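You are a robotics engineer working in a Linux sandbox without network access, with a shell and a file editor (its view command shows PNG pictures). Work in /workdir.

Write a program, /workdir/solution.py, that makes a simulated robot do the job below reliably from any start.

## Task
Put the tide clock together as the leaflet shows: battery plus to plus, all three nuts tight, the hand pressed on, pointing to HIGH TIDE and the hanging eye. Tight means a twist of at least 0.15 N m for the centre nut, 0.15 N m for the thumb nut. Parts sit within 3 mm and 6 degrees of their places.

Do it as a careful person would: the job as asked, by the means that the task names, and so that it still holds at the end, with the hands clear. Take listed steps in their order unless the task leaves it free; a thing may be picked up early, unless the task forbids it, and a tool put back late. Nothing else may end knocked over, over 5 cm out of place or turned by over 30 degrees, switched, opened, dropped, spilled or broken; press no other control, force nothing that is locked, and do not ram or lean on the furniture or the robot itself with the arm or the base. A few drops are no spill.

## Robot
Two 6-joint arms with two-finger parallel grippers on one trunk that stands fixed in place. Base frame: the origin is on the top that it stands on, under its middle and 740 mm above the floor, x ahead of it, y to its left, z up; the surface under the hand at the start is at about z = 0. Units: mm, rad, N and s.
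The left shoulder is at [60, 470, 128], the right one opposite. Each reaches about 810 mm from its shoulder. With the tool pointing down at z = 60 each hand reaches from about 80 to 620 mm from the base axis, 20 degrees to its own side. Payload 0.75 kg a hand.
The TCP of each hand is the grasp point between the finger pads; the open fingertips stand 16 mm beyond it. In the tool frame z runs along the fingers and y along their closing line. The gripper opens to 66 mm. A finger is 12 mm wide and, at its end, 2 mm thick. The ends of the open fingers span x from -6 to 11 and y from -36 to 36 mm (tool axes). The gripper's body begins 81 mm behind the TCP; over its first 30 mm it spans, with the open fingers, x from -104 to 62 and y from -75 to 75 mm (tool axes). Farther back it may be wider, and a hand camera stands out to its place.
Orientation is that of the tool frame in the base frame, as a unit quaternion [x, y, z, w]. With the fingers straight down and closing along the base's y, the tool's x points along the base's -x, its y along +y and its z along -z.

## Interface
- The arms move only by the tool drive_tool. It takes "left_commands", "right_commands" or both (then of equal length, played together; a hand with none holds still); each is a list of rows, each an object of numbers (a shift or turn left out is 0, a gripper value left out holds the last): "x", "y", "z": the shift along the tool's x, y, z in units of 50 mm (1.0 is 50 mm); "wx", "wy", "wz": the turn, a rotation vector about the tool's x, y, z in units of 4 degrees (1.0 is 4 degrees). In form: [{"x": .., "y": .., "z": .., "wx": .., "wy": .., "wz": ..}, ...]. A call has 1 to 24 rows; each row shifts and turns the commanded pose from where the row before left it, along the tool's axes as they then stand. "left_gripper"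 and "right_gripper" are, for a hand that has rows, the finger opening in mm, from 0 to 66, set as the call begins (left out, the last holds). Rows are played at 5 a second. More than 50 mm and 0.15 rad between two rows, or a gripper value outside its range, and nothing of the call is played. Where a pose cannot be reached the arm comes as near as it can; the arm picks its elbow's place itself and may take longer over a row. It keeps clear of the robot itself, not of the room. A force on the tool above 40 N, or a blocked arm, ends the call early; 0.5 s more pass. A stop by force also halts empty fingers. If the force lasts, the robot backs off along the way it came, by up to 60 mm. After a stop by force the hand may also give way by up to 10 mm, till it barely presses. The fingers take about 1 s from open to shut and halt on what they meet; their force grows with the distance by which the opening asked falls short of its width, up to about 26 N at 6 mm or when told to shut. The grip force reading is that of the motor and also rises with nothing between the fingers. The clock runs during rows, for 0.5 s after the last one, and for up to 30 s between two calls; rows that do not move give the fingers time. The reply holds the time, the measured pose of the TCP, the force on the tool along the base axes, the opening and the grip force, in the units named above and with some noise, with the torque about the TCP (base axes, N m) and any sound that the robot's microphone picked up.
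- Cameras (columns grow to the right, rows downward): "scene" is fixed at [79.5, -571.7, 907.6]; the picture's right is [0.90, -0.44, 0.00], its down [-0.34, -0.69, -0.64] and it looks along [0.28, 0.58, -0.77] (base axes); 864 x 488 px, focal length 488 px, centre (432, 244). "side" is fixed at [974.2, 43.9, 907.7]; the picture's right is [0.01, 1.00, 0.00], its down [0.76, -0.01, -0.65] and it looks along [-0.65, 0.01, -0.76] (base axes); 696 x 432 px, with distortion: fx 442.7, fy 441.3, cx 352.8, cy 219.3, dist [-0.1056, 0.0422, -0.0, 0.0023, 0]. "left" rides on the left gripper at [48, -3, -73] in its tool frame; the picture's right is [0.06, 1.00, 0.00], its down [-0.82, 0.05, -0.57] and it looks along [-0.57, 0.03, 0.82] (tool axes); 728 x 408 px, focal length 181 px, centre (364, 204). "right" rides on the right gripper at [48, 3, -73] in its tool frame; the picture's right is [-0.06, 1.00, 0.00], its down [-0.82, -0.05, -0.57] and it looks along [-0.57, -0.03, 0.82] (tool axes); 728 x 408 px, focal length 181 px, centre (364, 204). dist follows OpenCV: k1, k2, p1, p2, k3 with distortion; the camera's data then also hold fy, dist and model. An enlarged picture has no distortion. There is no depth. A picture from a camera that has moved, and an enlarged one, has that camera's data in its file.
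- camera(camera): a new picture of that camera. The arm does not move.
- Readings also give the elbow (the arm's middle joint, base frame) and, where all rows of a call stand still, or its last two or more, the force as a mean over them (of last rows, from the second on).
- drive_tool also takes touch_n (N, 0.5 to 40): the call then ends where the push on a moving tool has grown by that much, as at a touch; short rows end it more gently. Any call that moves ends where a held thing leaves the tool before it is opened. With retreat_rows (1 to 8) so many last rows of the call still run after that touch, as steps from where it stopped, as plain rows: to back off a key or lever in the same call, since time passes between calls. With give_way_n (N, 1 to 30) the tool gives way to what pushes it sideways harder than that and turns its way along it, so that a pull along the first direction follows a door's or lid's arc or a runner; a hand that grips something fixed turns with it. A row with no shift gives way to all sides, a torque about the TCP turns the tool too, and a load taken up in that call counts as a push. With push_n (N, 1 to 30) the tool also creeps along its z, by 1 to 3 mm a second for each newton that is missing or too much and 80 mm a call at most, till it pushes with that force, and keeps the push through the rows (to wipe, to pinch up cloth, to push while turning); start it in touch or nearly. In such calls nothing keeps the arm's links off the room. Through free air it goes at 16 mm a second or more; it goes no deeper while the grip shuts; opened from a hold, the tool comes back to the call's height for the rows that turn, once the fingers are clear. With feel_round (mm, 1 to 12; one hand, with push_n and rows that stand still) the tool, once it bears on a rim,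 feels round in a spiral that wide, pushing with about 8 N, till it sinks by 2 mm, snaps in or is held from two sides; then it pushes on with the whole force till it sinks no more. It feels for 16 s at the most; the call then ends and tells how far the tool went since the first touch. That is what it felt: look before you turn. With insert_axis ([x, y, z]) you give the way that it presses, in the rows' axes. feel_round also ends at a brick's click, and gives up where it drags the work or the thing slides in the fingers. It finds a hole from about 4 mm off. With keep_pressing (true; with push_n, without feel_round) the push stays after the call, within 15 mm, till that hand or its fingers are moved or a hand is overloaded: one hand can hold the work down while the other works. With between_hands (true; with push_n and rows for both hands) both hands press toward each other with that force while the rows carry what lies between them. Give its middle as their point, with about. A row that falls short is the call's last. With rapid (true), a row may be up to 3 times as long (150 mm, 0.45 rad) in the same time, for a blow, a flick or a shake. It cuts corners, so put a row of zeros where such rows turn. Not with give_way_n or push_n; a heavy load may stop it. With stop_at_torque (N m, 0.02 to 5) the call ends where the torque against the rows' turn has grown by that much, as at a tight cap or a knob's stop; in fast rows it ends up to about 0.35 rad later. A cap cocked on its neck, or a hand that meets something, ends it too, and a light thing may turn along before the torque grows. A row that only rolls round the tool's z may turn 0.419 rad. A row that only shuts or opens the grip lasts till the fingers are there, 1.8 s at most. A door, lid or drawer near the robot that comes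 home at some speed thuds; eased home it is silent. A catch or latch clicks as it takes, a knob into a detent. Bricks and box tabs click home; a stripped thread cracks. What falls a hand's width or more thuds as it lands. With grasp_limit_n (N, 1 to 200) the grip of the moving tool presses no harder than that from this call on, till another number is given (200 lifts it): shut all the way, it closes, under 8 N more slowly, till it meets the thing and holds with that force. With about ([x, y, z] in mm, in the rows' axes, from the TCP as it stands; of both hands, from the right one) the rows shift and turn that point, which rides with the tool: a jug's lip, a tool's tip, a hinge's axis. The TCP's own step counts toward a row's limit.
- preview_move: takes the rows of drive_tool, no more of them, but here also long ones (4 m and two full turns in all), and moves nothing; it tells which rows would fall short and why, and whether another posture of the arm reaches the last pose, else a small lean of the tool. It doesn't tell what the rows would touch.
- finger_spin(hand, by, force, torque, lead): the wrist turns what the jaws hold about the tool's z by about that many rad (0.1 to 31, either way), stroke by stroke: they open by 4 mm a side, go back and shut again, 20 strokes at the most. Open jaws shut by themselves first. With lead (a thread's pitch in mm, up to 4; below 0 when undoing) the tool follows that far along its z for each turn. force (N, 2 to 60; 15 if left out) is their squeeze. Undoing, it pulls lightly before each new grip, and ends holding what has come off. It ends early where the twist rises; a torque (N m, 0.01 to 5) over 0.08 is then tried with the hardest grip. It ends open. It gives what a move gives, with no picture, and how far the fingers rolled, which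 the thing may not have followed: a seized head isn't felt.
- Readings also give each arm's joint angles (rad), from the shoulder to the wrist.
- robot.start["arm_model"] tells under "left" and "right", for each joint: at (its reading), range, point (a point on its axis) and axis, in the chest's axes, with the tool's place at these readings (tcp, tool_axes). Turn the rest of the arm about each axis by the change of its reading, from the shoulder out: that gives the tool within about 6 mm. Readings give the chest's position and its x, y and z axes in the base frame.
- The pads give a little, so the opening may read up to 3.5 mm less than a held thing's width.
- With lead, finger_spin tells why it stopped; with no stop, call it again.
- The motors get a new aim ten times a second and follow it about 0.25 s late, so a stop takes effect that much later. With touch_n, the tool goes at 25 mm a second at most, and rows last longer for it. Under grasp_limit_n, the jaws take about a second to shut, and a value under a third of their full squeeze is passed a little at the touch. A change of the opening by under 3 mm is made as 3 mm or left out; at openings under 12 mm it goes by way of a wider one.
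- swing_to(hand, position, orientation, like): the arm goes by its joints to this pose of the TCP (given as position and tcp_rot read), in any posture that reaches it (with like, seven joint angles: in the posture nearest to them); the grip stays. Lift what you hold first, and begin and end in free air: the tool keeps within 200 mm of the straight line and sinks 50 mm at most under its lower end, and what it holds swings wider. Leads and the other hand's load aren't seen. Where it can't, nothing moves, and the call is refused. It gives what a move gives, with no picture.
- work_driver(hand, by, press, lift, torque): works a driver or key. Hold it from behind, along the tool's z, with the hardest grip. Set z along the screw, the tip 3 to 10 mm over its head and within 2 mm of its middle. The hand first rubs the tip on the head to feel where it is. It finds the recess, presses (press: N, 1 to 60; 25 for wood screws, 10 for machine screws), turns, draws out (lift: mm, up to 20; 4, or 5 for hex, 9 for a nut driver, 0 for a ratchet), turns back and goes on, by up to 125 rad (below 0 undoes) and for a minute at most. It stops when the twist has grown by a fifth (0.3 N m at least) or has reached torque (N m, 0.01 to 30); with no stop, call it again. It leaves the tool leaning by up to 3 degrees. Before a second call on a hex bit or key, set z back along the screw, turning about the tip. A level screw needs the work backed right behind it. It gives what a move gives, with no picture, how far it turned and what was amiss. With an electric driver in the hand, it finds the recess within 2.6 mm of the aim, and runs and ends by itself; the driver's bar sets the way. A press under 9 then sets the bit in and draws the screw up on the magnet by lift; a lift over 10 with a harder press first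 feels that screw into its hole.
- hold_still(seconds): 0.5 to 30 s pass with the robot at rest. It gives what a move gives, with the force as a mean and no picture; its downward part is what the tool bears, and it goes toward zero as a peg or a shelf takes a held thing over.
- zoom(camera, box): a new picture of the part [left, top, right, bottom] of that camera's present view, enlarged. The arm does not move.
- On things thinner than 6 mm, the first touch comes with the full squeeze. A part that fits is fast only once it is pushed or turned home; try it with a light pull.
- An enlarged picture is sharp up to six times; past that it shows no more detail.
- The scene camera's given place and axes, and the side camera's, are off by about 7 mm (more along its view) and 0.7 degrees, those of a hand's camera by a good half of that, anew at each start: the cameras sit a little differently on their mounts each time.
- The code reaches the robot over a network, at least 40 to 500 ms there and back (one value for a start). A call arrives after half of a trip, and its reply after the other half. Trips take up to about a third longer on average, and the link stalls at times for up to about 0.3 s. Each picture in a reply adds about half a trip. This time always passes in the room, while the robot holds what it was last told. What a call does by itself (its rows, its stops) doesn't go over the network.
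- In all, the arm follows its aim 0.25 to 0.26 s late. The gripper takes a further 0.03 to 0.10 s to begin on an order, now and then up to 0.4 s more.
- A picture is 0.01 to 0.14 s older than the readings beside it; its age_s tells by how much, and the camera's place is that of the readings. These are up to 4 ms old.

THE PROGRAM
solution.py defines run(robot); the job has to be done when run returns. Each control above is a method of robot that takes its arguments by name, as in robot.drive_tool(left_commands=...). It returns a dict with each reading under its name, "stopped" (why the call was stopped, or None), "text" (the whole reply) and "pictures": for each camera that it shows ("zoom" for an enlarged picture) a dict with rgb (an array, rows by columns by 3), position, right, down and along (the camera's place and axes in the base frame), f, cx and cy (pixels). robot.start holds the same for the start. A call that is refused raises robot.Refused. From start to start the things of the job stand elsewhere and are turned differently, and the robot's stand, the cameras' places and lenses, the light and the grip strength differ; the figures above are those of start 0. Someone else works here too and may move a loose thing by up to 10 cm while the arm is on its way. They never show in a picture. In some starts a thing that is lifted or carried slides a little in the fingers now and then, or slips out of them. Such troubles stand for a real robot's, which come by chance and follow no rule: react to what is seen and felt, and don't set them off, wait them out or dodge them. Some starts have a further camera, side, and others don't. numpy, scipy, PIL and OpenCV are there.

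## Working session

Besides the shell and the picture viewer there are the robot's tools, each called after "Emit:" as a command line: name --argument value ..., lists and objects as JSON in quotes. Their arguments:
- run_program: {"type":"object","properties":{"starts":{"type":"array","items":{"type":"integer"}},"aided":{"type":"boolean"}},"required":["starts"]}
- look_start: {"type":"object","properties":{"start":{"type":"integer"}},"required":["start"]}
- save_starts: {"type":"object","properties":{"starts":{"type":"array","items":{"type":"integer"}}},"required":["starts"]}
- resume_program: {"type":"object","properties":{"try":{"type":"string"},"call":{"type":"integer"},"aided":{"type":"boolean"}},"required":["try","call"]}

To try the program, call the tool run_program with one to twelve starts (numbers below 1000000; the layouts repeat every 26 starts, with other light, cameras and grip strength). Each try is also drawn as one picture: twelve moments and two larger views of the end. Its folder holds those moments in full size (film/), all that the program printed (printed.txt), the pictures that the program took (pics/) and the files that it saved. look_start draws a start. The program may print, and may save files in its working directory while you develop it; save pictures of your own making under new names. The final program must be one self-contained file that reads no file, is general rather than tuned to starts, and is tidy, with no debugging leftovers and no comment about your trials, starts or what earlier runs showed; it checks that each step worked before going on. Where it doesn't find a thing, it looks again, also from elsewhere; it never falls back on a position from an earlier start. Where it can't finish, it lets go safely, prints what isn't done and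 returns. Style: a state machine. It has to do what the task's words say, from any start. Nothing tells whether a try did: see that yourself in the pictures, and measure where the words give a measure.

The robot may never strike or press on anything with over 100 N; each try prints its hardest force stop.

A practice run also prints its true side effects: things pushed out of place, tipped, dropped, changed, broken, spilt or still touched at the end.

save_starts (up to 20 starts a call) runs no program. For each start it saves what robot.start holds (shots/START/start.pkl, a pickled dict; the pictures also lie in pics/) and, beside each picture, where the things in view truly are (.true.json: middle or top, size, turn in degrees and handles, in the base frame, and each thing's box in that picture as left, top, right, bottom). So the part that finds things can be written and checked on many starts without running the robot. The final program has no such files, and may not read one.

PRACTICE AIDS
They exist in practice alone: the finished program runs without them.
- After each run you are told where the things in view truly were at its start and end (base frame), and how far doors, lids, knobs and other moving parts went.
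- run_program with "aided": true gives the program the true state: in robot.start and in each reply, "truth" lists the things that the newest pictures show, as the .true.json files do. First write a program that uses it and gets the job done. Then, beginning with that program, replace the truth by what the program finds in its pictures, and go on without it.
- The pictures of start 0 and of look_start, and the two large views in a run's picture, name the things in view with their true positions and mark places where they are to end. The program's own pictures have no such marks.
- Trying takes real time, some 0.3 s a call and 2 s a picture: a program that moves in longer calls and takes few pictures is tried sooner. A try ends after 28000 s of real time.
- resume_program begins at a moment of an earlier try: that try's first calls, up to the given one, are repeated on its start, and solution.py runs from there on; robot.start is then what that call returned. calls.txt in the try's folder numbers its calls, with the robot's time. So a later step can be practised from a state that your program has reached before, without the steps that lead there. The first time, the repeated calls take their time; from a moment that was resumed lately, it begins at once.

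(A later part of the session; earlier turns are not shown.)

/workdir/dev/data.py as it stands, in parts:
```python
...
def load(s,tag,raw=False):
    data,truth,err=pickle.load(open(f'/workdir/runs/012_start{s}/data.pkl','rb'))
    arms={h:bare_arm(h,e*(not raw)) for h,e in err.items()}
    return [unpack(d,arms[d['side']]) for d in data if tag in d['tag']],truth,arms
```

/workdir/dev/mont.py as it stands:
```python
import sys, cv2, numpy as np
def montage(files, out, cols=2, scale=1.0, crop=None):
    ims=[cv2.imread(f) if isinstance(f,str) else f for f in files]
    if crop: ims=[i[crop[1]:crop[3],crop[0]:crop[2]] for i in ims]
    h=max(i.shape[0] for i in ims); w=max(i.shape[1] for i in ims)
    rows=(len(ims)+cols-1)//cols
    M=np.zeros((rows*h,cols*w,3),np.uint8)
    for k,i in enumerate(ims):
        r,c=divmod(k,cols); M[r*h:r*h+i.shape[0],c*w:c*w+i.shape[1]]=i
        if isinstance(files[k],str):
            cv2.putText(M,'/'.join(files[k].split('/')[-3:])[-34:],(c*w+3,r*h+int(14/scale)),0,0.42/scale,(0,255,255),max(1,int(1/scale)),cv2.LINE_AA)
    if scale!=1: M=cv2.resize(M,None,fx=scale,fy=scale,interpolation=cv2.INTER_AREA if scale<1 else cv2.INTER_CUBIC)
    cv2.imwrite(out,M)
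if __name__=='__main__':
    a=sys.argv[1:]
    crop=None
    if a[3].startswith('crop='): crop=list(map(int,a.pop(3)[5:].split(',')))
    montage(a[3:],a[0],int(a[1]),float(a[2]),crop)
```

Emit:
run_program --starts '[234,235,236,237,238,239,240,241,242,243,244,245]'

```text
start 234: the program ran to its end; ended at 1860 s after 840 calls; force stops 0; side effects: none; picture: runs/050_start234/film.png
truly, at the start (base frame, mm): tide clock back middle [344.0, 102.0, 35.0], turned -88.0 degrees; clock movement middle [254.0, 509.0, 30.0], turned -166.0 degrees; tide dial middle [385.0, 340.0, 26.0], turned -90.0 degrees; porthole rim middle [360.0, -149.0, 27.0], turned -180.0 degrees; battery middle [348.0, 264.0, 15.0], turned 18.0 degrees; centre nut middle [357.0, -56.0, 14.0], turned 81.0 degrees; clock hand middle [527.0, 487.0, 6.0], turned -89.0 degrees; thumb nut middle [182.0, -159.0, 7.0], turned -150.0 degrees; thumb nut middle [198.0, -306.0, 15.0], turned 95.0 degrees; movement board middle [335.0, 360.0, 10.0], turned -90.0 degrees; porthole board middle [323.0, -188.0, 4.0], turned -93.0 degrees; tide clock leaflet middle [593.0, 115.0, 133.0], turned -86.0 degrees; toy piano key C5 middle [832.0, -399.0, 119.0], slid to -0.0 (shut 0.0, open 8.0)
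truly, at the end (base frame, mm): tide clock back middle [340.0, 104.0, 35.0], turned -88.0 degrees; clock movement middle [341.0, 105.0, 43.0], turned -88.0 degrees; tide dial middle [333.0, 104.0, 43.0], turned -87.0 degrees; porthole rim middle [333.0, 104.0, 37.0], turned -88.0 degrees; battery middle [303.0, 103.0, 29.0], turned -88.0 degrees; centre nut middle [332.0, 104.0, 54.0], turned -82.0 degrees; clock hand middle [344.0, 105.0, 67.0], turned -87.0 degrees; thumb nut middle [335.0, 35.0, 62.0], turned 51.0 degrees; thumb nut middle [330.0, 173.0, 63.0], turned -42.0 degrees; movement board middle [335.0, 360.0, 10.0], turned -90.0 degrees; porthole board middle [323.0, -188.0, 4.0], turned -93.0 degrees
truly, parts that move: toy piano key C5 slides from 0 (shut) to 8 (open) mm: -0 at the start, -0 to -0 on the way, -0 at the end; radio tuning knob turns from 0 (shut) to 270 (open) degrees: 0 at the start, 0 to 0 on the way, 0 at the end
The tide clock is put together.

start 235: the program ran to its end; ended at 1694 s after 750 calls; force stops 0; side effects: none; picture: runs/050_start235/film.png
truly, at the start (base frame, mm): tide clock back middle [265.0, 37.0, 35.0], turned -91.0 degrees; clock movement middle [318.0, 473.0, 31.0], turned -133.0 degrees; tide dial middle [343.0, 306.0, 26.0], turned -92.0 degrees; porthole rim middle [325.0, -165.0, 27.0], turned 146.0 degrees; battery middle [114.0, 243.0, 7.0], turned -57.0 degrees; centre nut middle [41.0, -72.0, 6.0], turned -162.0 degrees; clock hand middle [344.0, 195.0, 14.0], turned 97.0 degrees; thumb nut middle [90.0, -157.0, 7.0], turned -13.0 degrees; thumb nut middle [159.0, -167.0, 15.0], turned -91.0 degrees; movement board middle [294.0, 328.0, 10.0], turned -92.0 degrees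; porthole board middle [285.0, -210.0, 4.0], turned -90.0 degrees; tide clock leaflet middle [550.0, 50.0, 133.0], turned -90.0 degrees; toy piano key C5 sharp middle [796.0, -408.0, 125.0], slid to -0.0 (shut 0.0, open 8.0); toy piano key D5 middle [810.0, -449.0, 119.0], slid to -0.0 (shut 0.0, open 8.0); toy piano key D5 sharp middle [824.0, -408.0, 125.0], slid to -0.0 (shut 0.0, open 8.0)
truly, at the end (base frame, mm): tide clock back middle [266.0, 38.0, 35.0], turned -93.0 degrees; clock movement middle [267.0, 38.0, 43.0], turned -93.0 degrees; tide dial middle [259.0, 38.0, 43.0], turned -94.0 degrees; porthole rim middle [259.0, 39.0, 37.0], turned 88.0 degrees; battery middle [230.0, 39.0, 30.0], turned -93.0 degrees; centre nut middle [258.0, 38.0, 54.0], turned 122.0 degrees; clock hand middle [270.0, 38.0, 67.0], turned -92.0 degrees; thumb nut middle [262.0, 107.0, 63.0], turned 139.0 degrees; thumb nut middle [256.0, -31.0, 62.0], turned 18.0 degrees; movement board middle [294.0, 328.0, 10.0], turned -92.0 degrees; porthole board middle [285.0, -210.0, 4.0], turned -90.0 degrees
truly, parts that move: toy piano key C5 sharp slides from 0 (shut) to 8 (open) mm: -0 at the start, -0 to -0 on the way, -0 at the end; toy piano key D5 slides from 0 (shut) to 8 (open) mm: -0 at the start, -0 to -0 on the way, -0 at the end; toy piano key D5 sharp slides from 0 (shut) to 8 (open) mm: -0 at the start, -0 to -0 on the way, -0 at the end
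The tide clock is put together.

start 236: the program ran to its end; ended at 1896 s after 802 calls; force stops 0; side effects: none; picture: runs/050_start236/film.png
truly, at the start (base frame, mm): tide clock back middle [305.0, 100.0, 35.0], turned -90.0 degrees; clock movement middle [279.0, 454.0, 33.0], turned 38.0 degrees; tide dial middle [394.0, 346.0, 26.0], turned -91.0 degrees; porthole rim middle [300.0, -214.0, 27.0], turned -12.0 degrees; battery middle [321.0, 263.0, 15.0], turned 41.0 degrees; centre nut middle [300.0, -39.0, 14.0], turned -64.0 degrees; clock hand middle [459.0, 414.0, 14.0], turned -63.0 degrees; thumb nut middle [532.0, -161.0, 7.0], turned -109.0 degrees; thumb nut middle [476.0, -155.0, 9.0], turned -35.0 degrees; movement board middle [345.0, 367.0, 10.0], turned -91.0 degrees; porthole board middle [335.0, -160.0, 4.0], turned -90.0 degrees
truly, at the end (base frame, mm): tide clock back middle [301.0, 103.0, 35.0], turned -92.0 degrees; clock movement middle [302.0, 103.0, 43.0], turned -92.0 degrees; tide dial middle [293.0, 103.0, 43.0], turned -92.0 degrees; porthole rim middle [293.0, 103.0, 37.0], turned -92.0 degrees; battery middle [264.0, 104.0, 29.0], turned -92.0 degrees; centre nut middle [293.0, 103.0, 54.0], turned 76.0 degrees; clock hand middle [305.0, 103.0, 67.0], turned -92.0 degrees; thumb nut middle [291.0, 34.0, 62.0], turned -163.0 degrees; thumb nut middle [295.0, 172.0, 63.0], turned 74.0 degrees; movement board middle [345.0, 367.0, 10.0], turned -91.0 degrees; porthole board middle [335.0, -160.0, 4.0], turned -90.0 degrees
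truly, parts that move: toy piano key C5 sharp slides from 0 (shut) to 8 (open) mm: -0 at the start, -0 to -0 on the way, -0 at the end; toy piano key D5 sharp slides from 0 (shut) to 8 (open) mm: -0 at the start, -0 to -0 on the way, -0 at the end; toy piano key D5 slides from 0 (shut) to 8 (open) mm: -0 at the start, -0 to -0 on the way, -0 at the end; toy piano key E5 slides from 0 (shut) to 8 (open) mm: -0 at the start, -0 to -0 on the way, -0 at the end
PICK: the right arm was stopped: stopped in row 7 (right hand): the held thing left the tool; the commanded pose is now the measured one
The tide clock is put together.

start 237: the program ran to its end; ended at 2442 s after 886 calls; force stops 0; side effects: none; picture: runs/050_start237/film.png
truly, at the start (base frame, mm): tide clock back middle [337.0, 134.0, 35.0], turned -96.0 degrees; clock movement middle [348.0, 537.0, 31.0], turned -27.0 degrees; tide dial middle [386.0, 370.0, 26.0], turned -90.0 degrees; porthole rim middle [352.0, -218.0, 27.0], turned 2.0 degrees; battery middle [196.0, 308.0, 13.0], turned -168.0 degrees; centre nut middle [318.0, 8.0, 6.0], turned -72.0 degrees; clock hand middle [253.0, 504.0, 14.0], turned 97.0 degrees; thumb nut middle [181.0, -161.0, 10.0], turned 48.0 degrees; thumb nut middle [557.0, -147.0, 7.0], turned -78.0 degrees; porthole board middle [321.0, -173.0, 4.0], turned -88.0 degrees; movement board middle [336.0, 390.0, 10.0], turned -90.0 degrees; tide clock leaflet middle [596.0, 111.0, 133.0], turned -93.0 degrees
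truly, at the end (base frame, mm): tide clock back middle [331.0, 136.0, 35.0], turned -98.0 degrees; clock movement middle [333.0, 136.0, 43.0], turned -98.0 degrees; tide dial middle [324.0, 137.0, 43.0], turned -98.0 degrees; porthole rim middle [323.0, 137.0, 37.0], turned 82.0 degrees; battery middle [295.0, 141.0, 29.0], turned -98.0 degrees; centre nut middle [324.0, 137.0, 54.0], turned 71.0 degrees; clock hand middle [336.0, 136.0, 67.0], turned -97.0 degrees; thumb nut middle [333.0, 206.0, 63.0], turned 127.0 degrees; thumb nut middle [314.0, 69.0, 62.0], turned -80.0 degrees; movement board middle [336.0, 390.0, 10.0], turned -90.0 degrees; porthole board middle [321.0, -173.0, 4.0], turned -88.0 degrees
truly, parts that move: toy piano key C5 sharp slides from 0 (shut) to 8 (open) mm: -0 at the start, -0 to -0 on the way, -0 at the end; toy piano key C5 slides from 0 (shut) to 8 (open) mm: -0 at the start, -0 to -0 on the way, -0 at the end; toy piano key D5 sharp slides from 0 (shut) to 8 (open) mm: -0 at the start, -0 to -0 on the way, -0 at the end; toy piano key D5 slides from 0 (shut) to 8 (open) mm: -0 at the start, -0 to -0 on the way, -0 at the end
PICK: the right arm was stopped: stopped in row 5 (right hand): the held thing left the tool; the commanded pose is now the measured one
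The tide clock is put together.

start 238: the program ran to its end; ended at 2300 s after 1033 calls; force stops 0; side effects: none; picture: runs/050_start238/film.png
truly, at the start (base frame, mm): tide clock back middle [305.0, 100.0, 35.0], turned -90.0 degrees; clock movement middle [250.0, 478.0, 33.0], turned -122.0 degrees; tide dial middle [385.0, 340.0, 26.0], turned -90.0 degrees; porthole rim middle [338.0, -205.0, 27.0], turned 25.0 degrees; battery middle [321.0, 257.0, 15.0], turned 150.0 degrees; centre nut middle [327.0, -26.0, 10.0], turned -18.0 degrees; clock hand middle [397.0, 482.0, 14.0], turned -80.0 degrees; thumb nut middle [465.0, 38.0, 7.0], turned 34.0 degrees; thumb nut middle [55.0, -108.0, 7.0], turned -140.0 degrees; movement board middle [335.0, 360.0, 10.0], turned -90.0 degrees; porthole board middle [298.0, -165.0, 4.0], turned -93.0 degrees; toy piano key C5 middle [832.0, -399.0, 119.0], slid to -0.0 (shut 0.0, open 8.0)
truly, at the end (base frame, mm): tide clock back middle [300.0, 102.0, 35.0], turned -92.0 degrees; clock movement middle [301.0, 101.0, 43.0], turned -92.0 degrees; tide dial middle [293.0, 101.0, 43.0], turned -92.0 degrees; porthole rim middle [293.0, 101.0, 37.0], turned 88.0 degrees; battery middle [263.0, 103.0, 29.0], turned -91.0 degrees; centre nut middle [292.0, 102.0, 54.0], turned 117.0 degrees; clock hand middle [304.0, 101.0, 67.0], turned -91.0 degrees; thumb nut middle [294.0, 171.0, 63.0], turned -15.0 degrees; thumb nut middle [290.0, 33.0, 62.0], turned 117.0 degrees; movement board middle [335.0, 360.0, 10.0], turned -90.0 degrees; porthole board middle [298.0, -165.0, 4.0], turned -93.0 degrees
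truly, parts that move: toy piano key C5 slides from 0 (shut) to 8 (open) mm: -0 at the start, -0 to -0 on the way, -0 at the end
CARRY: the left arm was stopped: stopped in row 6 (left hand): the held thing left the tool; the commanded pose is now the measured one
PICK: the left arm was stopped: stopped in row 9 (left hand): the held thing left the tool; the commanded pose is now the measured one
The tide clock is put together.

start 239: the program ran to its end; ended at 2160 s after 914 calls; force stops 0; side effects: none; picture: runs/050_start239/film.png
truly, at the start (base frame, mm): tide clock back middle [305.0, 100.0, 35.0], turned -90.0 degrees; clock movement middle [296.0, 450.0, 33.0], turned -140.0 degrees; tide dial middle [385.0, 340.0, 26.0], turned -90.0 degrees; porthole rim middle [382.0, -120.0, 27.0], turned 40.0 degrees; battery middle [304.0, 236.0, 15.0], turned 95.0 degrees; centre nut middle [183.0, -53.0, 10.0], turned 88.0 degrees; clock hand middle [500.0, 416.0, 6.0], turned 177.0 degrees; thumb nut middle [448.0, 26.0, 7.0], turned -176.0 degrees; thumb nut middle [224.0, -277.0, 15.0], turned -178.0 degrees; movement board middle [335.0, 360.0, 10.0], turned -90.0 degrees; porthole board middle [330.0, -151.0, 4.0], turned -84.0 degrees
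truly, at the end (base frame, mm): tide clock back middle [301.0, 103.0, 35.0], turned -91.0 degrees; clock movement middle [302.0, 103.0, 43.0], turned -91.0 degrees; tide dial middle [293.0, 103.0, 43.0], turned -92.0 degrees; porthole rim middle [294.0, 103.0, 37.0], turned 88.0 degrees; battery middle [264.0, 104.0, 29.0], turned -91.0 degrees; centre nut middle [293.0, 103.0, 54.0], turned -178.0 degrees; clock hand middle [305.0, 103.0, 67.0], turned -91.0 degrees; thumb nut middle [295.0, 172.0, 63.0], turned 155.0 degrees; thumb nut middle [291.0, 34.0, 62.0], turned -69.0 degrees; movement board middle [335.0, 360.0, 10.0], turned -90.0 degrees; porthole board middle [330.0, -151.0, 4.0], turned -84.0 degrees
LAY_DOWN: the left arm was stopped: stopped in row 23 (left hand): the held thing left the tool; the commanded pose is now the measured one
The tide clock is put together.

start 240: the program ran to its end; ended at 1630 s after 707 calls; force stops 0; side effects: none; picture: runs/050_start240/film.png
truly, at the start (base frame, mm): tide clock back middle [305.0, 100.0, 35.0], turned -90.0 degrees; clock movement middle [202.0, 471.0, 30.0], turned 124.0 degrees; tide dial middle [395.0, 350.0, 26.0], turned -92.0 degrees; porthole rim middle [371.0, -189.0, 27.0], turned 99.0 degrees; battery middle [111.0, 294.0, 7.0], turned -96.0 degrees; centre nut middle [143.0, -36.0, 6.0], turned -39.0 degrees; clock hand middle [381.0, 501.0, 14.0], turned -56.0 degrees; thumb nut middle [149.0, -105.0, 7.0], turned -52.0 degrees; thumb nut middle [458.0, -31.0, 15.0], turned 33.0 degrees; porthole board middle [351.0, -147.0, 4.0], turned -91.0 degrees; movement board middle [346.0, 372.0, 10.0], turned -92.0 degrees; tide clock leaflet middle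 [599.0, 118.0, 133.0], turned -89.0 degrees
truly, at the end (base frame, mm): tide clock back middle [302.0, 104.0, 35.0], turned -90.0 degrees; clock movement middle [303.0, 104.0, 43.0], turned -90.0 degrees; tide dial middle [294.0, 103.0, 43.0], turned -90.0 degrees; porthole rim middle [295.0, 103.0, 37.0], turned -90.0 degrees; battery middle [265.0, 104.0, 29.0], turned -90.0 degrees; centre nut middle [294.0, 104.0, 54.0], turned 119.0 degrees; clock hand middle [306.0, 104.0, 67.0], turned -89.0 degrees; thumb nut middle [295.0, 35.0, 62.0], turned 70.0 degrees; thumb nut middle [294.0, 173.0, 63.0], turned -103.0 degrees; movement board middle [346.0, 372.0, 10.0], turned -92.0 degrees; porthole board middle [351.0, -147.0, 4.0], turned -91.0 degrees
The tide clock is put together.

start 241: the program ran to its end; ended at 2408 s after 999 calls; force stops 0; side effects: none; picture: runs/050_start241/film.png
truly, at the start (base frame, mm): tide clock back middle [320.0, 95.0, 35.0], turned -92.0 degrees; clock movement middle [288.0, 516.0, 29.0], turned -95.0 degrees; tide dial middle [385.0, 340.0, 26.0], turned -90.0 degrees; porthole rim middle [350.0, -131.0, 27.0], turned -164.0 degrees; battery middle [224.0, 370.0, 15.0], turned -54.0 degrees; centre nut middle [286.0, -29.0, 14.0], turned -46.0 degrees; clock hand middle [272.0, 394.0, 14.0], turned -179.0 degrees; thumb nut middle [188.0, -301.0, 11.0], turned -66.0 degrees; thumb nut middle [171.0, -146.0, 15.0], turned 114.0 degrees; movement board middle [335.0, 360.0, 10.0], turned -90.0 degrees; porthole board middle [301.0, -155.0, 4.0], turned -88.0 degrees; toy piano key C5 middle [832.0, -399.0, 119.0], slid to -0.0 (shut 0.0, open 8.0)
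truly, at the end (base frame, mm): tide clock back middle [314.0, 99.0, 35.0], turned -93.0 degrees; clock movement middle [315.0, 98.0, 43.0], turned -93.0 degrees; tide dial middle [307.0, 98.0, 43.0], turned -94.0 degrees; porthole rim middle [307.0, 99.0, 37.0], turned -93.0 degrees; battery middle [277.0, 100.0, 29.0], turned -93.0 degrees; centre nut middle [306.0, 99.0, 54.0], turned 127.0 degrees; clock hand middle [318.0, 98.0, 67.0], turned -92.0 degrees; thumb nut middle [309.0, 168.0, 63.0], turned 133.0 degrees; thumb nut middle [303.0, 30.0, 62.0], turned -136.0 degrees; movement board middle [335.0, 360.0, 10.0], turned -90.0 degrees; porthole board middle [301.0, -155.0, 4.0], turned -88.0 degrees
truly, parts that move: toy piano key C5 slides from 0 (shut) to 8 (open) mm: -0 at the start, -0 to -0 on the way, -0 at the end; toy piano key C5 sharp slides from 0 (shut) to 8 (open) mm: -0 at the start, -0 to -0 on the way, -0 at the end; toy piano key D5 slides from 0 (shut) to 8 (open) mm: -0 at the start, -0 to -0 on the way, -0 at the end; toy piano key D5 sharp slides from 0 (shut) to 8 (open) mm: -0 at the start, -0 to -0 on the way, -0 at the end; toy piano key E5 slides from 0 (shut) to 8 (open) mm: -0 at the start, -0 to -0 on the way, -0 at the end; toy piano key F5 slides from 0 (shut) to 8 (open) mm: -0 at the start, -0 to -0 on the way, -0 at the end
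The tide clock is put together.

start 242: the program ran to its end; ended at 1795 s after 811 calls; force stops 0; side effects: none; picture: runs/050_start242/film.png
truly, at the start (base frame, mm): tide clock back middle [311.0, 78.0, 35.0], turned -86.0 degrees; clock movement middle [331.0, 473.0, 33.0], turned 180.0 degrees; tide dial middle [385.0, 340.0, 26.0], turned -90.0 degrees; porthole rim middle [347.0, -204.0, 27.0], turned -81.0 degrees; battery middle [206.0, 328.0, 15.0], turned -59.0 degrees; centre nut middle [144.0, 4.0, 6.0], turned -38.0 degrees; clock hand middle [325.0, 571.0, 6.0], turned -86.0 degrees; thumb nut middle [218.0, -118.0, 15.0], turned 122.0 degrees; thumb nut middle [150.0, -147.0, 7.0], turned -162.0 degrees; movement board middle [335.0, 360.0, 10.0], turned -90.0 degrees; porthole board middle [331.0, -168.0, 4.0], turned -91.0 degrees; toy piano key C5 middle [832.0, -399.0, 119.0], slid to -0.0 (shut 0.0, open 8.0)
truly, at the end (base frame, mm): tide clock back middle [303.0, 85.0, 35.0], turned -88.0 degrees; clock movement middle [304.0, 85.0, 43.0], turned -88.0 degrees; tide dial middle [296.0, 85.0, 43.0], turned -88.0 degrees; porthole rim middle [296.0, 85.0, 37.0], turned -87.0 degrees; battery middle [266.0, 84.0, 29.0], turned -88.0 degrees; centre nut middle [295.0, 85.0, 54.0], turned 116.0 degrees; clock hand middle [307.0, 86.0, 67.0], turned -87.0 degrees; thumb nut middle [292.0, 154.0, 63.0], turned -69.0 degrees; thumb nut middle [298.0, 16.0, 62.0], turned -41.0 degrees; movement board middle [335.0, 360.0, 10.0], turned -90.0 degrees; porthole board middle [331.0, -168.0, 4.0], turned -91.0 degrees
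truly, parts that move: toy piano key C5 slides from 0 (shut) to 8 (open) mm: -0 at the start, -0 to -0 on the way, -0 at the end
The tide clock is put together.

start 243: the program ran to its end; ended at 1767 s after 756 calls; force stops 0; side effects: none; picture: runs/050_start243/film.png
truly, at the start (base frame, mm): tide clock back middle [316.0, 37.0, 35.0], turned -91.0 degrees; clock movement middle [331.0, 512.0, 29.0], turned -138.0 degrees; tide dial middle [356.0, 331.0, 26.0], turned -85.0 degrees; porthole rim middle [379.0, -201.0, 27.0], turned -88.0 degrees; battery middle [216.0, 327.0, 15.0], turned 4.0 degrees; centre nut middle [305.0, -77.0, 14.0], turned -15.0 degrees; clock hand middle [290.0, 419.0, 14.0], turned 128.0 degrees; thumb nut middle [237.0, -213.0, 15.0], turned -30.0 degrees; thumb nut middle [56.0, -174.0, 7.0], turned 17.0 degrees; movement board middle [305.0, 346.0, 10.0], turned -85.0 degrees; porthole board middle [334.0, -202.0, 4.0], turned -88.0 degrees; toy piano key C5 middle [832.0, -449.0, 119.0], slid to -0.0 (shut 0.0, open 8.0)
truly, at the end (base frame, mm): tide clock back middle [313.0, 38.0, 35.0], turned -93.0 degrees; clock movement middle [314.0, 38.0, 43.0], turned -93.0 degrees; tide dial middle [305.0, 38.0, 43.0], turned -94.0 degrees; porthole rim middle [305.0, 38.0, 37.0], turned -93.0 degrees; battery middle [276.0, 40.0, 29.0], turned -93.0 degrees; centre nut middle [305.0, 39.0, 54.0], turned 151.0 degrees; clock hand middle [317.0, 38.0, 67.0], turned -94.0 degrees; thumb nut middle [301.0, -31.0, 62.0], turned 102.0 degrees; thumb nut middle [309.0, 107.0, 63.0], turned 156.0 degrees; movement board middle [305.0, 346.0, 10.0], turned -85.0 degrees; porthole board middle [334.0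, -202.0, 4.0], turned -88.0 degrees
truly, parts that move: toy piano key C5 slides from 0 (shut) to 8 (open) mm: -0 at the start, -0 to -0 on the way, -0 at the end
The tide clock is put together.

start 244: the program ran to its end; ended at 2656 s after 1026 calls; force stops 0; side effects: none; picture: runs/050_start244/film.png
truly, at the start (base frame, mm): tide clock back middle [346.0, 96.0, 35.0], turned -94.0 degrees; clock movement middle [376.0, 575.0, 25.0], turned 12.0 degrees; tide dial middle [385.0, 340.0, 26.0], turned -90.0 degrees; porthole rim middle [383.0, -158.0, 27.0], turned -92.0 degrees; battery middle [140.0, -10.0, 7.0], turned -78.0 degrees; centre nut middle [288.0, -80.0, 14.0], turned -174.0 degrees; clock hand middle [210.0, 549.0, 6.0], turned -11.0 degrees; thumb nut middle [197.0, -236.0, 10.0], turned 118.0 degrees; thumb nut middle [197.0, -168.0, 9.0], turned 70.0 degrees; porthole board middle [338.0, -157.0, 4.0], turned -92.0 degrees; movement board middle [335.0, 360.0, 10.0], turned -90.0 degrees; tide clock leaflet middle [600.0, 100.0, 133.0], turned -90.0 degrees
truly, at the end (base frame, mm): tide clock back middle [341.0, 99.0, 35.0], turned -97.0 degrees; clock movement middle [343.0, 98.0, 43.0], turned -97.0 degrees; tide dial middle [334.0, 99.0, 43.0], turned -97.0 degrees; porthole rim middle [334.0, 100.0, 37.0], turned -97.0 degrees; battery middle [305.0, 103.0, 29.0], turned -97.0 degrees; centre nut middle [334.0, 99.0, 54.0], turned 3.0 degrees; clock hand middle [346.0, 98.0, 67.0], turned -97.0 degrees; thumb nut middle [325.0, 31.0, 62.0], turned -27.0 degrees; thumb nut middle [343.0, 168.0, 63.0], turned -156.0 degrees; movement board middle [335.0, 360.0, 10.0], turned -90.0 degrees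; porthole board middle [338.0, -157.0, 4.0], turned -92.0 degrees
CARRY: the left arm was stopped: stopped in row 8 (left hand): the held thing left the tool; the commanded pose is now the measured one
CARRY: the left arm has no free way to [344. 106. 100.]
PICK: the fingers missed the hand
PICK: the left arm was stopped: stopped in row 9 (left hand): the held thing left the tool; the commanded pose is now the measured one
The tide clock is put together.

start 245: the program ran to its end; ended at 1737 s after 754 calls; force stops 0; side effects: none; picture: runs/050_start245/film.png
truly, at the start (base frame, mm): tide clock back middle [311.0, 92.0, 35.0], turned -93.0 degrees; clock movement middle [249.0, 451.0, 33.0], turned 82.0 degrees; tide dial middle [388.0, 348.0, 26.0], turned -91.0 degrees; porthole rim middle [371.0, -135.0, 27.0], turned 52.0 degrees; battery middle [376.0, 267.0, 15.0], turned 156.0 degrees; centre nut middle [173.0, 0.0, 6.0], turned 141.0 degrees; clock hand middle [413.0, 445.0, 14.0], turned -177.0 degrees; thumb nut middle [194.0, -127.0, 9.0], turned -49.0 degrees; thumb nut middle [212.0, -271.0, 15.0], turned -25.0 degrees; movement board middle [338.0, 369.0, 10.0], turned -91.0 degrees; porthole board middle [335.0, -160.0, 4.0], turned -90.0 degrees; tide clock leaflet middle [593.0, 112.0, 133.0], turned -91.0 degrees; toy piano key C5 middle [832.0, -399.0, 119.0], slid to -0.0 (shut 0.0, open 8.0)
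truly, at the end (base frame, mm): tide clock back middle [307.0, 94.0, 35.0], turned -94.0 degrees; clock movement middle [309.0, 94.0, 43.0], turned -94.0 degrees; tide dial middle [300.0, 94.0, 43.0], turned -95.0 degrees; porthole rim middle [300.0, 94.0, 37.0], turned -94.0 degrees; battery middle [271.0, 97.0, 29.0], turned -94.0 degrees; centre nut middle [300.0, 95.0, 54.0], turned -68.0 degrees; clock hand middle [312.0, 94.0, 67.0], turned -94.0 degrees; thumb nut middle [295.0, 26.0, 62.0], turned -173.0 degrees; thumb nut middle [304.0, 163.0, 63.0], turned 30.0 degrees; movement board middle [338.0, 369.0, 10.0], turned -91.0 degrees; porthole board middle [335.0, -160.0, 4.0], turned -90.0 degrees
truly, parts that move: toy piano key C5 slides from 0 (shut) to 8 (open) mm: -0 at the start, -0 to -0 on the way, -0 at the end
The tide clock is put together.
```

```bash
cd /workdir
cmp solution.py tmp/solution_050.py && echo same; ls runs/050_start244 runs/050_start244/film; for r in runs/050_start2*; do echo $r $(wc -l < $r/printed.txt) $(grep -c "held thing left" $r/printed.txt); done; head -5 runs/050_start244/calls.txt | cut -c1-200; python3 dev/mont.py tmp/m.png 4 0.45 $(for r in runs/050_start2*; do ls $r/film/* | tail -1; done)
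```

```text
same
runs/050_start244:
calls.txt
film
film.png
pics
printed.txt
solution.py

runs/050_start244/film:
00_0s.png
01_54s.png
02_115s.png
03_242s.png
04_383s.png
05_624s.png
06_913s.png
07_1127s.png
08_1393s.png
09_1806s.png
10_2226s.png
11_2656s.png
runs/050_start234 1 0
runs/050_start235 1 0
runs/050_start236 2 1
runs/050_start237 2 1
runs/050_start238 3 2
runs/050_start239 2 1
runs/050_start240 1 0
runs/050_start241 1 0
runs/050_start242 1 0
runs/050_start243 1 0
runs/050_start244 5 2
runs/050_start245 1 0
1 1.2 s swing_to
2 2.5 s drive_tool
3 3.7 s swing_to
4 7.8 s drive_tool
5 10.8 s drive_tool
```

View /workdir/runs/050_start244/film.png

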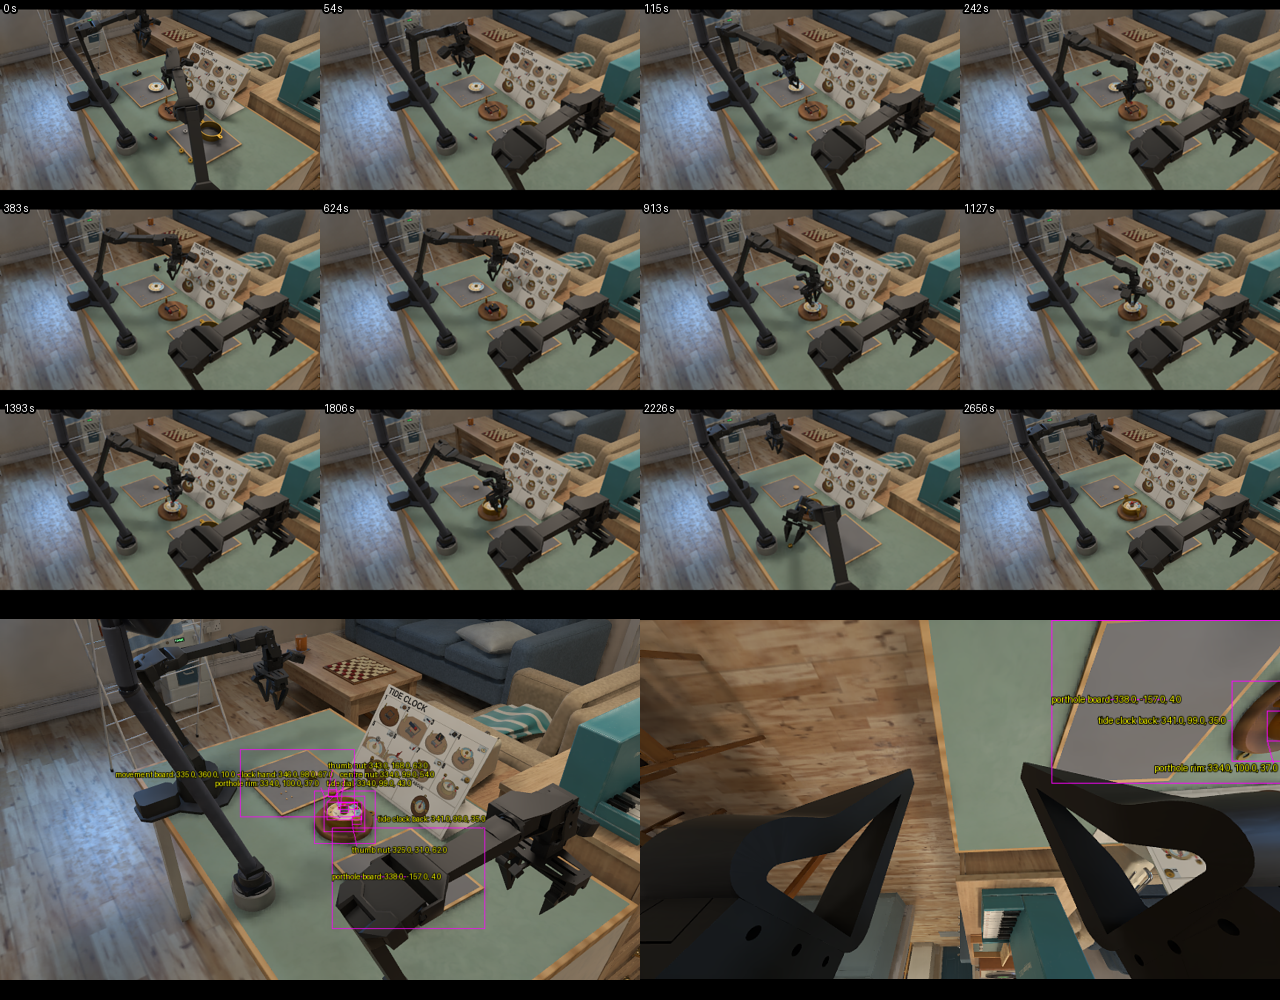

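```bash
cd /workdir && cmp solution.py tmp/solution_050.py && echo SAME && wc -l solution.py && python3 -m py_compile solution.py && echo COMPILES && grep -nE "open\(|pickle|truth|imwrite|np\.save|np\.load|import os|debug" solution.py | head; grep -n "^import\|^from" solution.py; ls runs | grep '^050'
```

```text
SAME
2354 solution.py
COMPILES
10:from collections import Counter
11:from contextlib import suppress
12:from enum import Enum, auto
13:from functools import lru_cache
14:from itertools import product
15:from operator import itemgetter
17:import cv2
18:import numpy as np
19:from scipy.optimize import least_squares
20:from scipy.spatial.transform import Rotation
050_start234
050_start235
050_start236
050_start237
050_start238
050_start239
050_start240
050_start241
050_start242
050_start243
050_start244
050_start245
```

View /workdir/tmp/m.png

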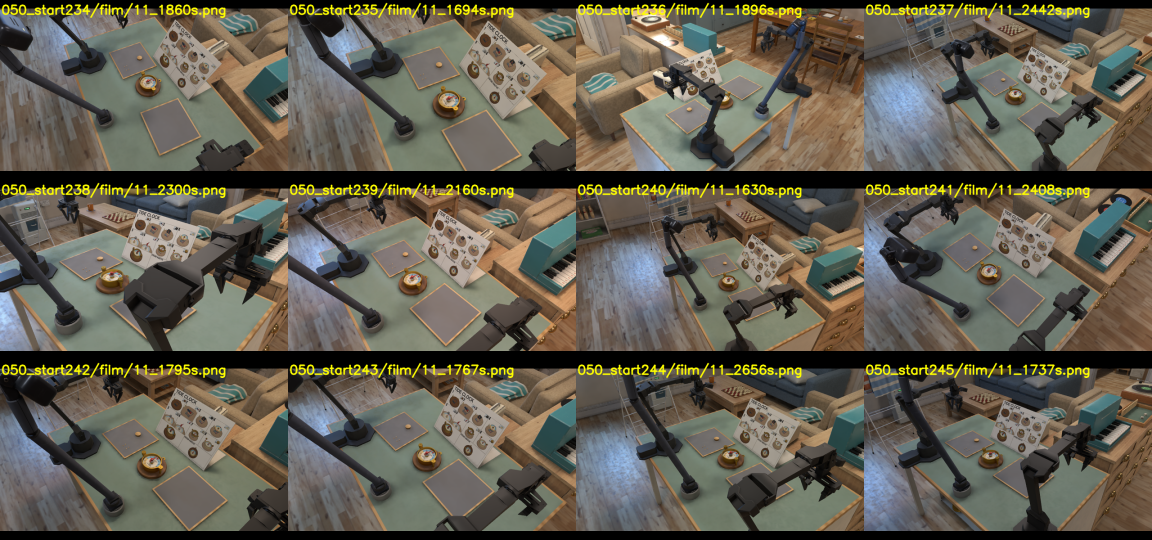

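```bash
cd /workdir && ls runs/050_start245 && tail -n 15 runs/050_start245/printed.txt; ls shots | head -3; f=$(ls shots/*/pics/*scene*.true.json 2>/dev/null | head -1); echo $f; python3 - "$f" <<'E'
import json,sys
d=json.load(open(sys.argv[1]))
print(json.dumps(d)[:3500])
E
```

```text
calls.txt
film
film.png
pics
printed.txt
solution.py
The tide clock is put together.
0
1
10
shots/0/pics/000_scene.true.json
{"time_s": 0.0, "things": [{"name": "tide clock back", "centre": [344.0, 102.0, 35.0], "size": [166.0, 182.0, 70.0], "yaw": -88.0, "tilt": 0, "foot_top_z": [0.0, 70.0], "box": [369, 219, 441, 286]}, {"name": "clock movement", "centre": [254.0, 509.0, 30.0], "size": [44.0, 44.0, 50.0], "yaw": -166.0, "tilt": 14, "foot_top_z": [0.0, 61.0], "box": [305, 151, 328, 173]}, {"name": "tide dial", "centre": [385.0, 340.0, 26.0], "size": [98.0, 98.0, 11.0], "yaw": -90.0, "tilt": 0, "foot_top_z": [20.0, 31.0], "box": [364, 172, 401, 198]}, {"name": "porthole rim", "centre": [360.0, -149.0, 27.0], "size": [158.0, 109.0, 38.0], "yaw": -180.0, "tilt": 0, "foot_top_z": [8.0, 46.0], "box": [430, 303, 499, 359]}, {"name": "battery", "centre": [348.0, 264.0, 15.0], "size": [50.0, 14.0, 14.0], "yaw": 18.0, "tilt": 9, "foot_top_z": [7.0, 23.0], "box": [372, 202, 390, 216]}, {"name": "centre nut", "centre": [357.0, -56.0, 14.0], "size": [23.0, 23.0, 11.0], "yaw": 81.0, "tilt": 0, "foot_top_z": [8.0, 19.0], "box": [437, 295, 448, 306]}, {"name": "clock hand", "centre": [527.0, 487.0, 6.0], "size": [14.0, 56.0, 11.0], "yaw": -89.0, "tilt": 0, "foot_top_z": [0.0, 11.0], "box": [399, 141, 416, 148]}, {"name": "thumb nut", "centre": [182.0, -159.0, 7.0], "size": [24.0, 24.0, 13.0], "yaw": -150.0, "tilt": 0, "foot_top_z": [0.0, 13.0], "box": [382, 369, 395, 382]}, {"name": "thumb nut", "centre":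 [198.0, -306.0, 15.0], "size": [24.0, 24.0, 13.0], "yaw": 95.0, "tilt": 0, "foot_top_z": [8.0, 21.0]}, {"name": "movement board", "centre": [335.0, 360.0, 10.0], "size": [270.0, 260.0, 20.0], "yaw": -90.0, "tilt": 0, "foot_top_z": [0.0, 20.0], "box": [301, 147, 429, 241]}, {"name": "porthole board", "centre": [323.0, -188.0, 4.0], "size": [270.0, 260.0, 8.0], "yaw": -93.0, "tilt": 0, "foot_top_z": [0.0, 8.0], "box": [375, 287, 548, 438]}, {"name": "tide clock leaflet", "centre": [593.0, 115.0, 133.0], "size": [420.0, 193.0, 265.0], "yaw": -86.0, "tilt": 0, "foot_top_z": [0.0, 265.0], "box": [420, 81, 592, 292]}, {"name": "toy piano key C5", "centre": [832.0, -399.0, 119.0], "handles": [[832.0, -420.0, 125.0]], "moves": "slides", "axis": [0.0, 0.0, -1.0], "now": -0.0, "shut_open": [0.0, 8.0], "box": [721, 281, 774, 328]}]}
```

View /workdir/runs/050_start245/film.png

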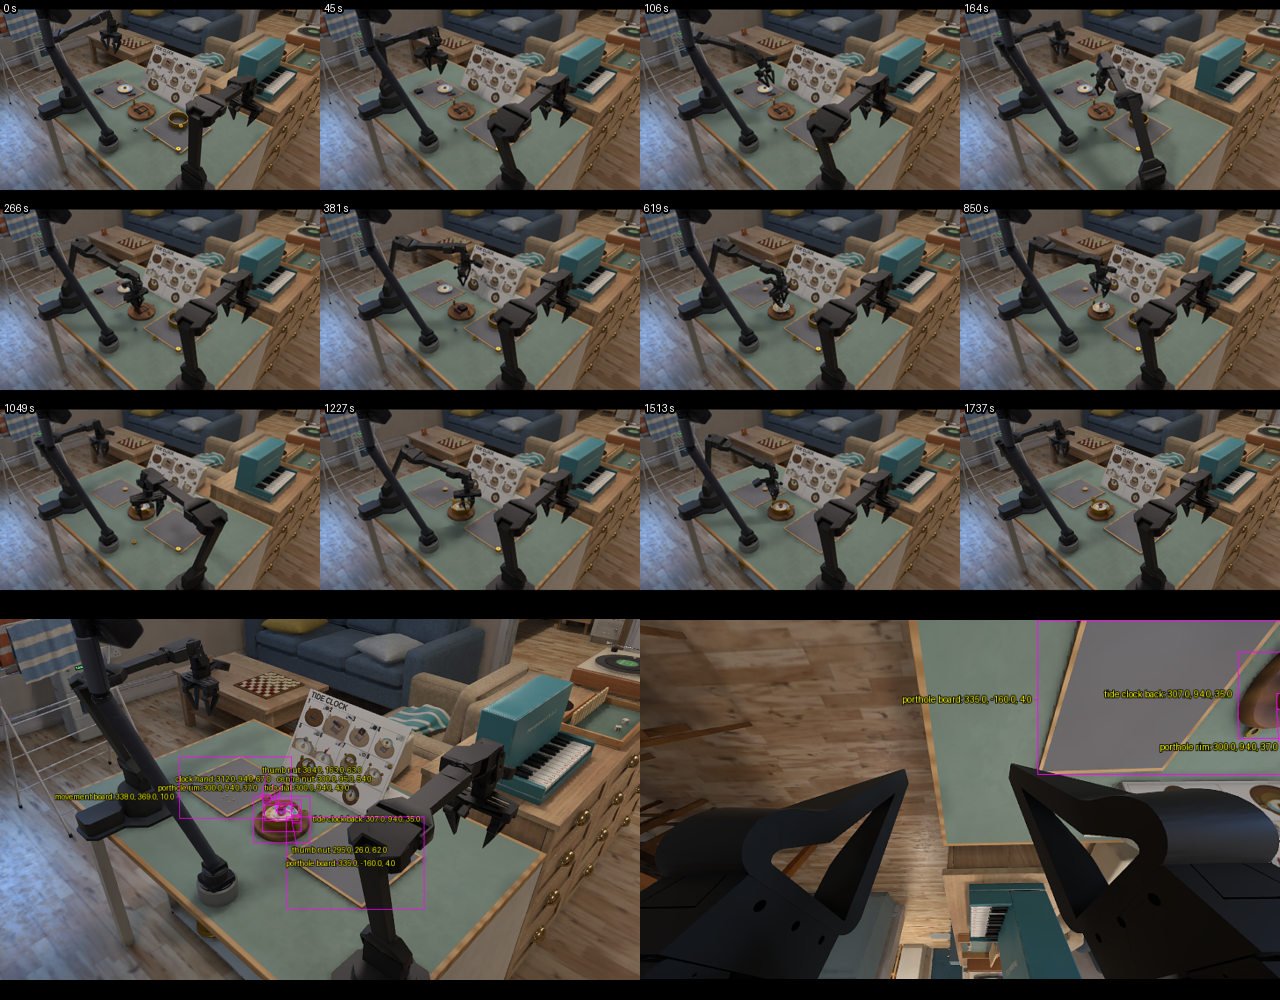

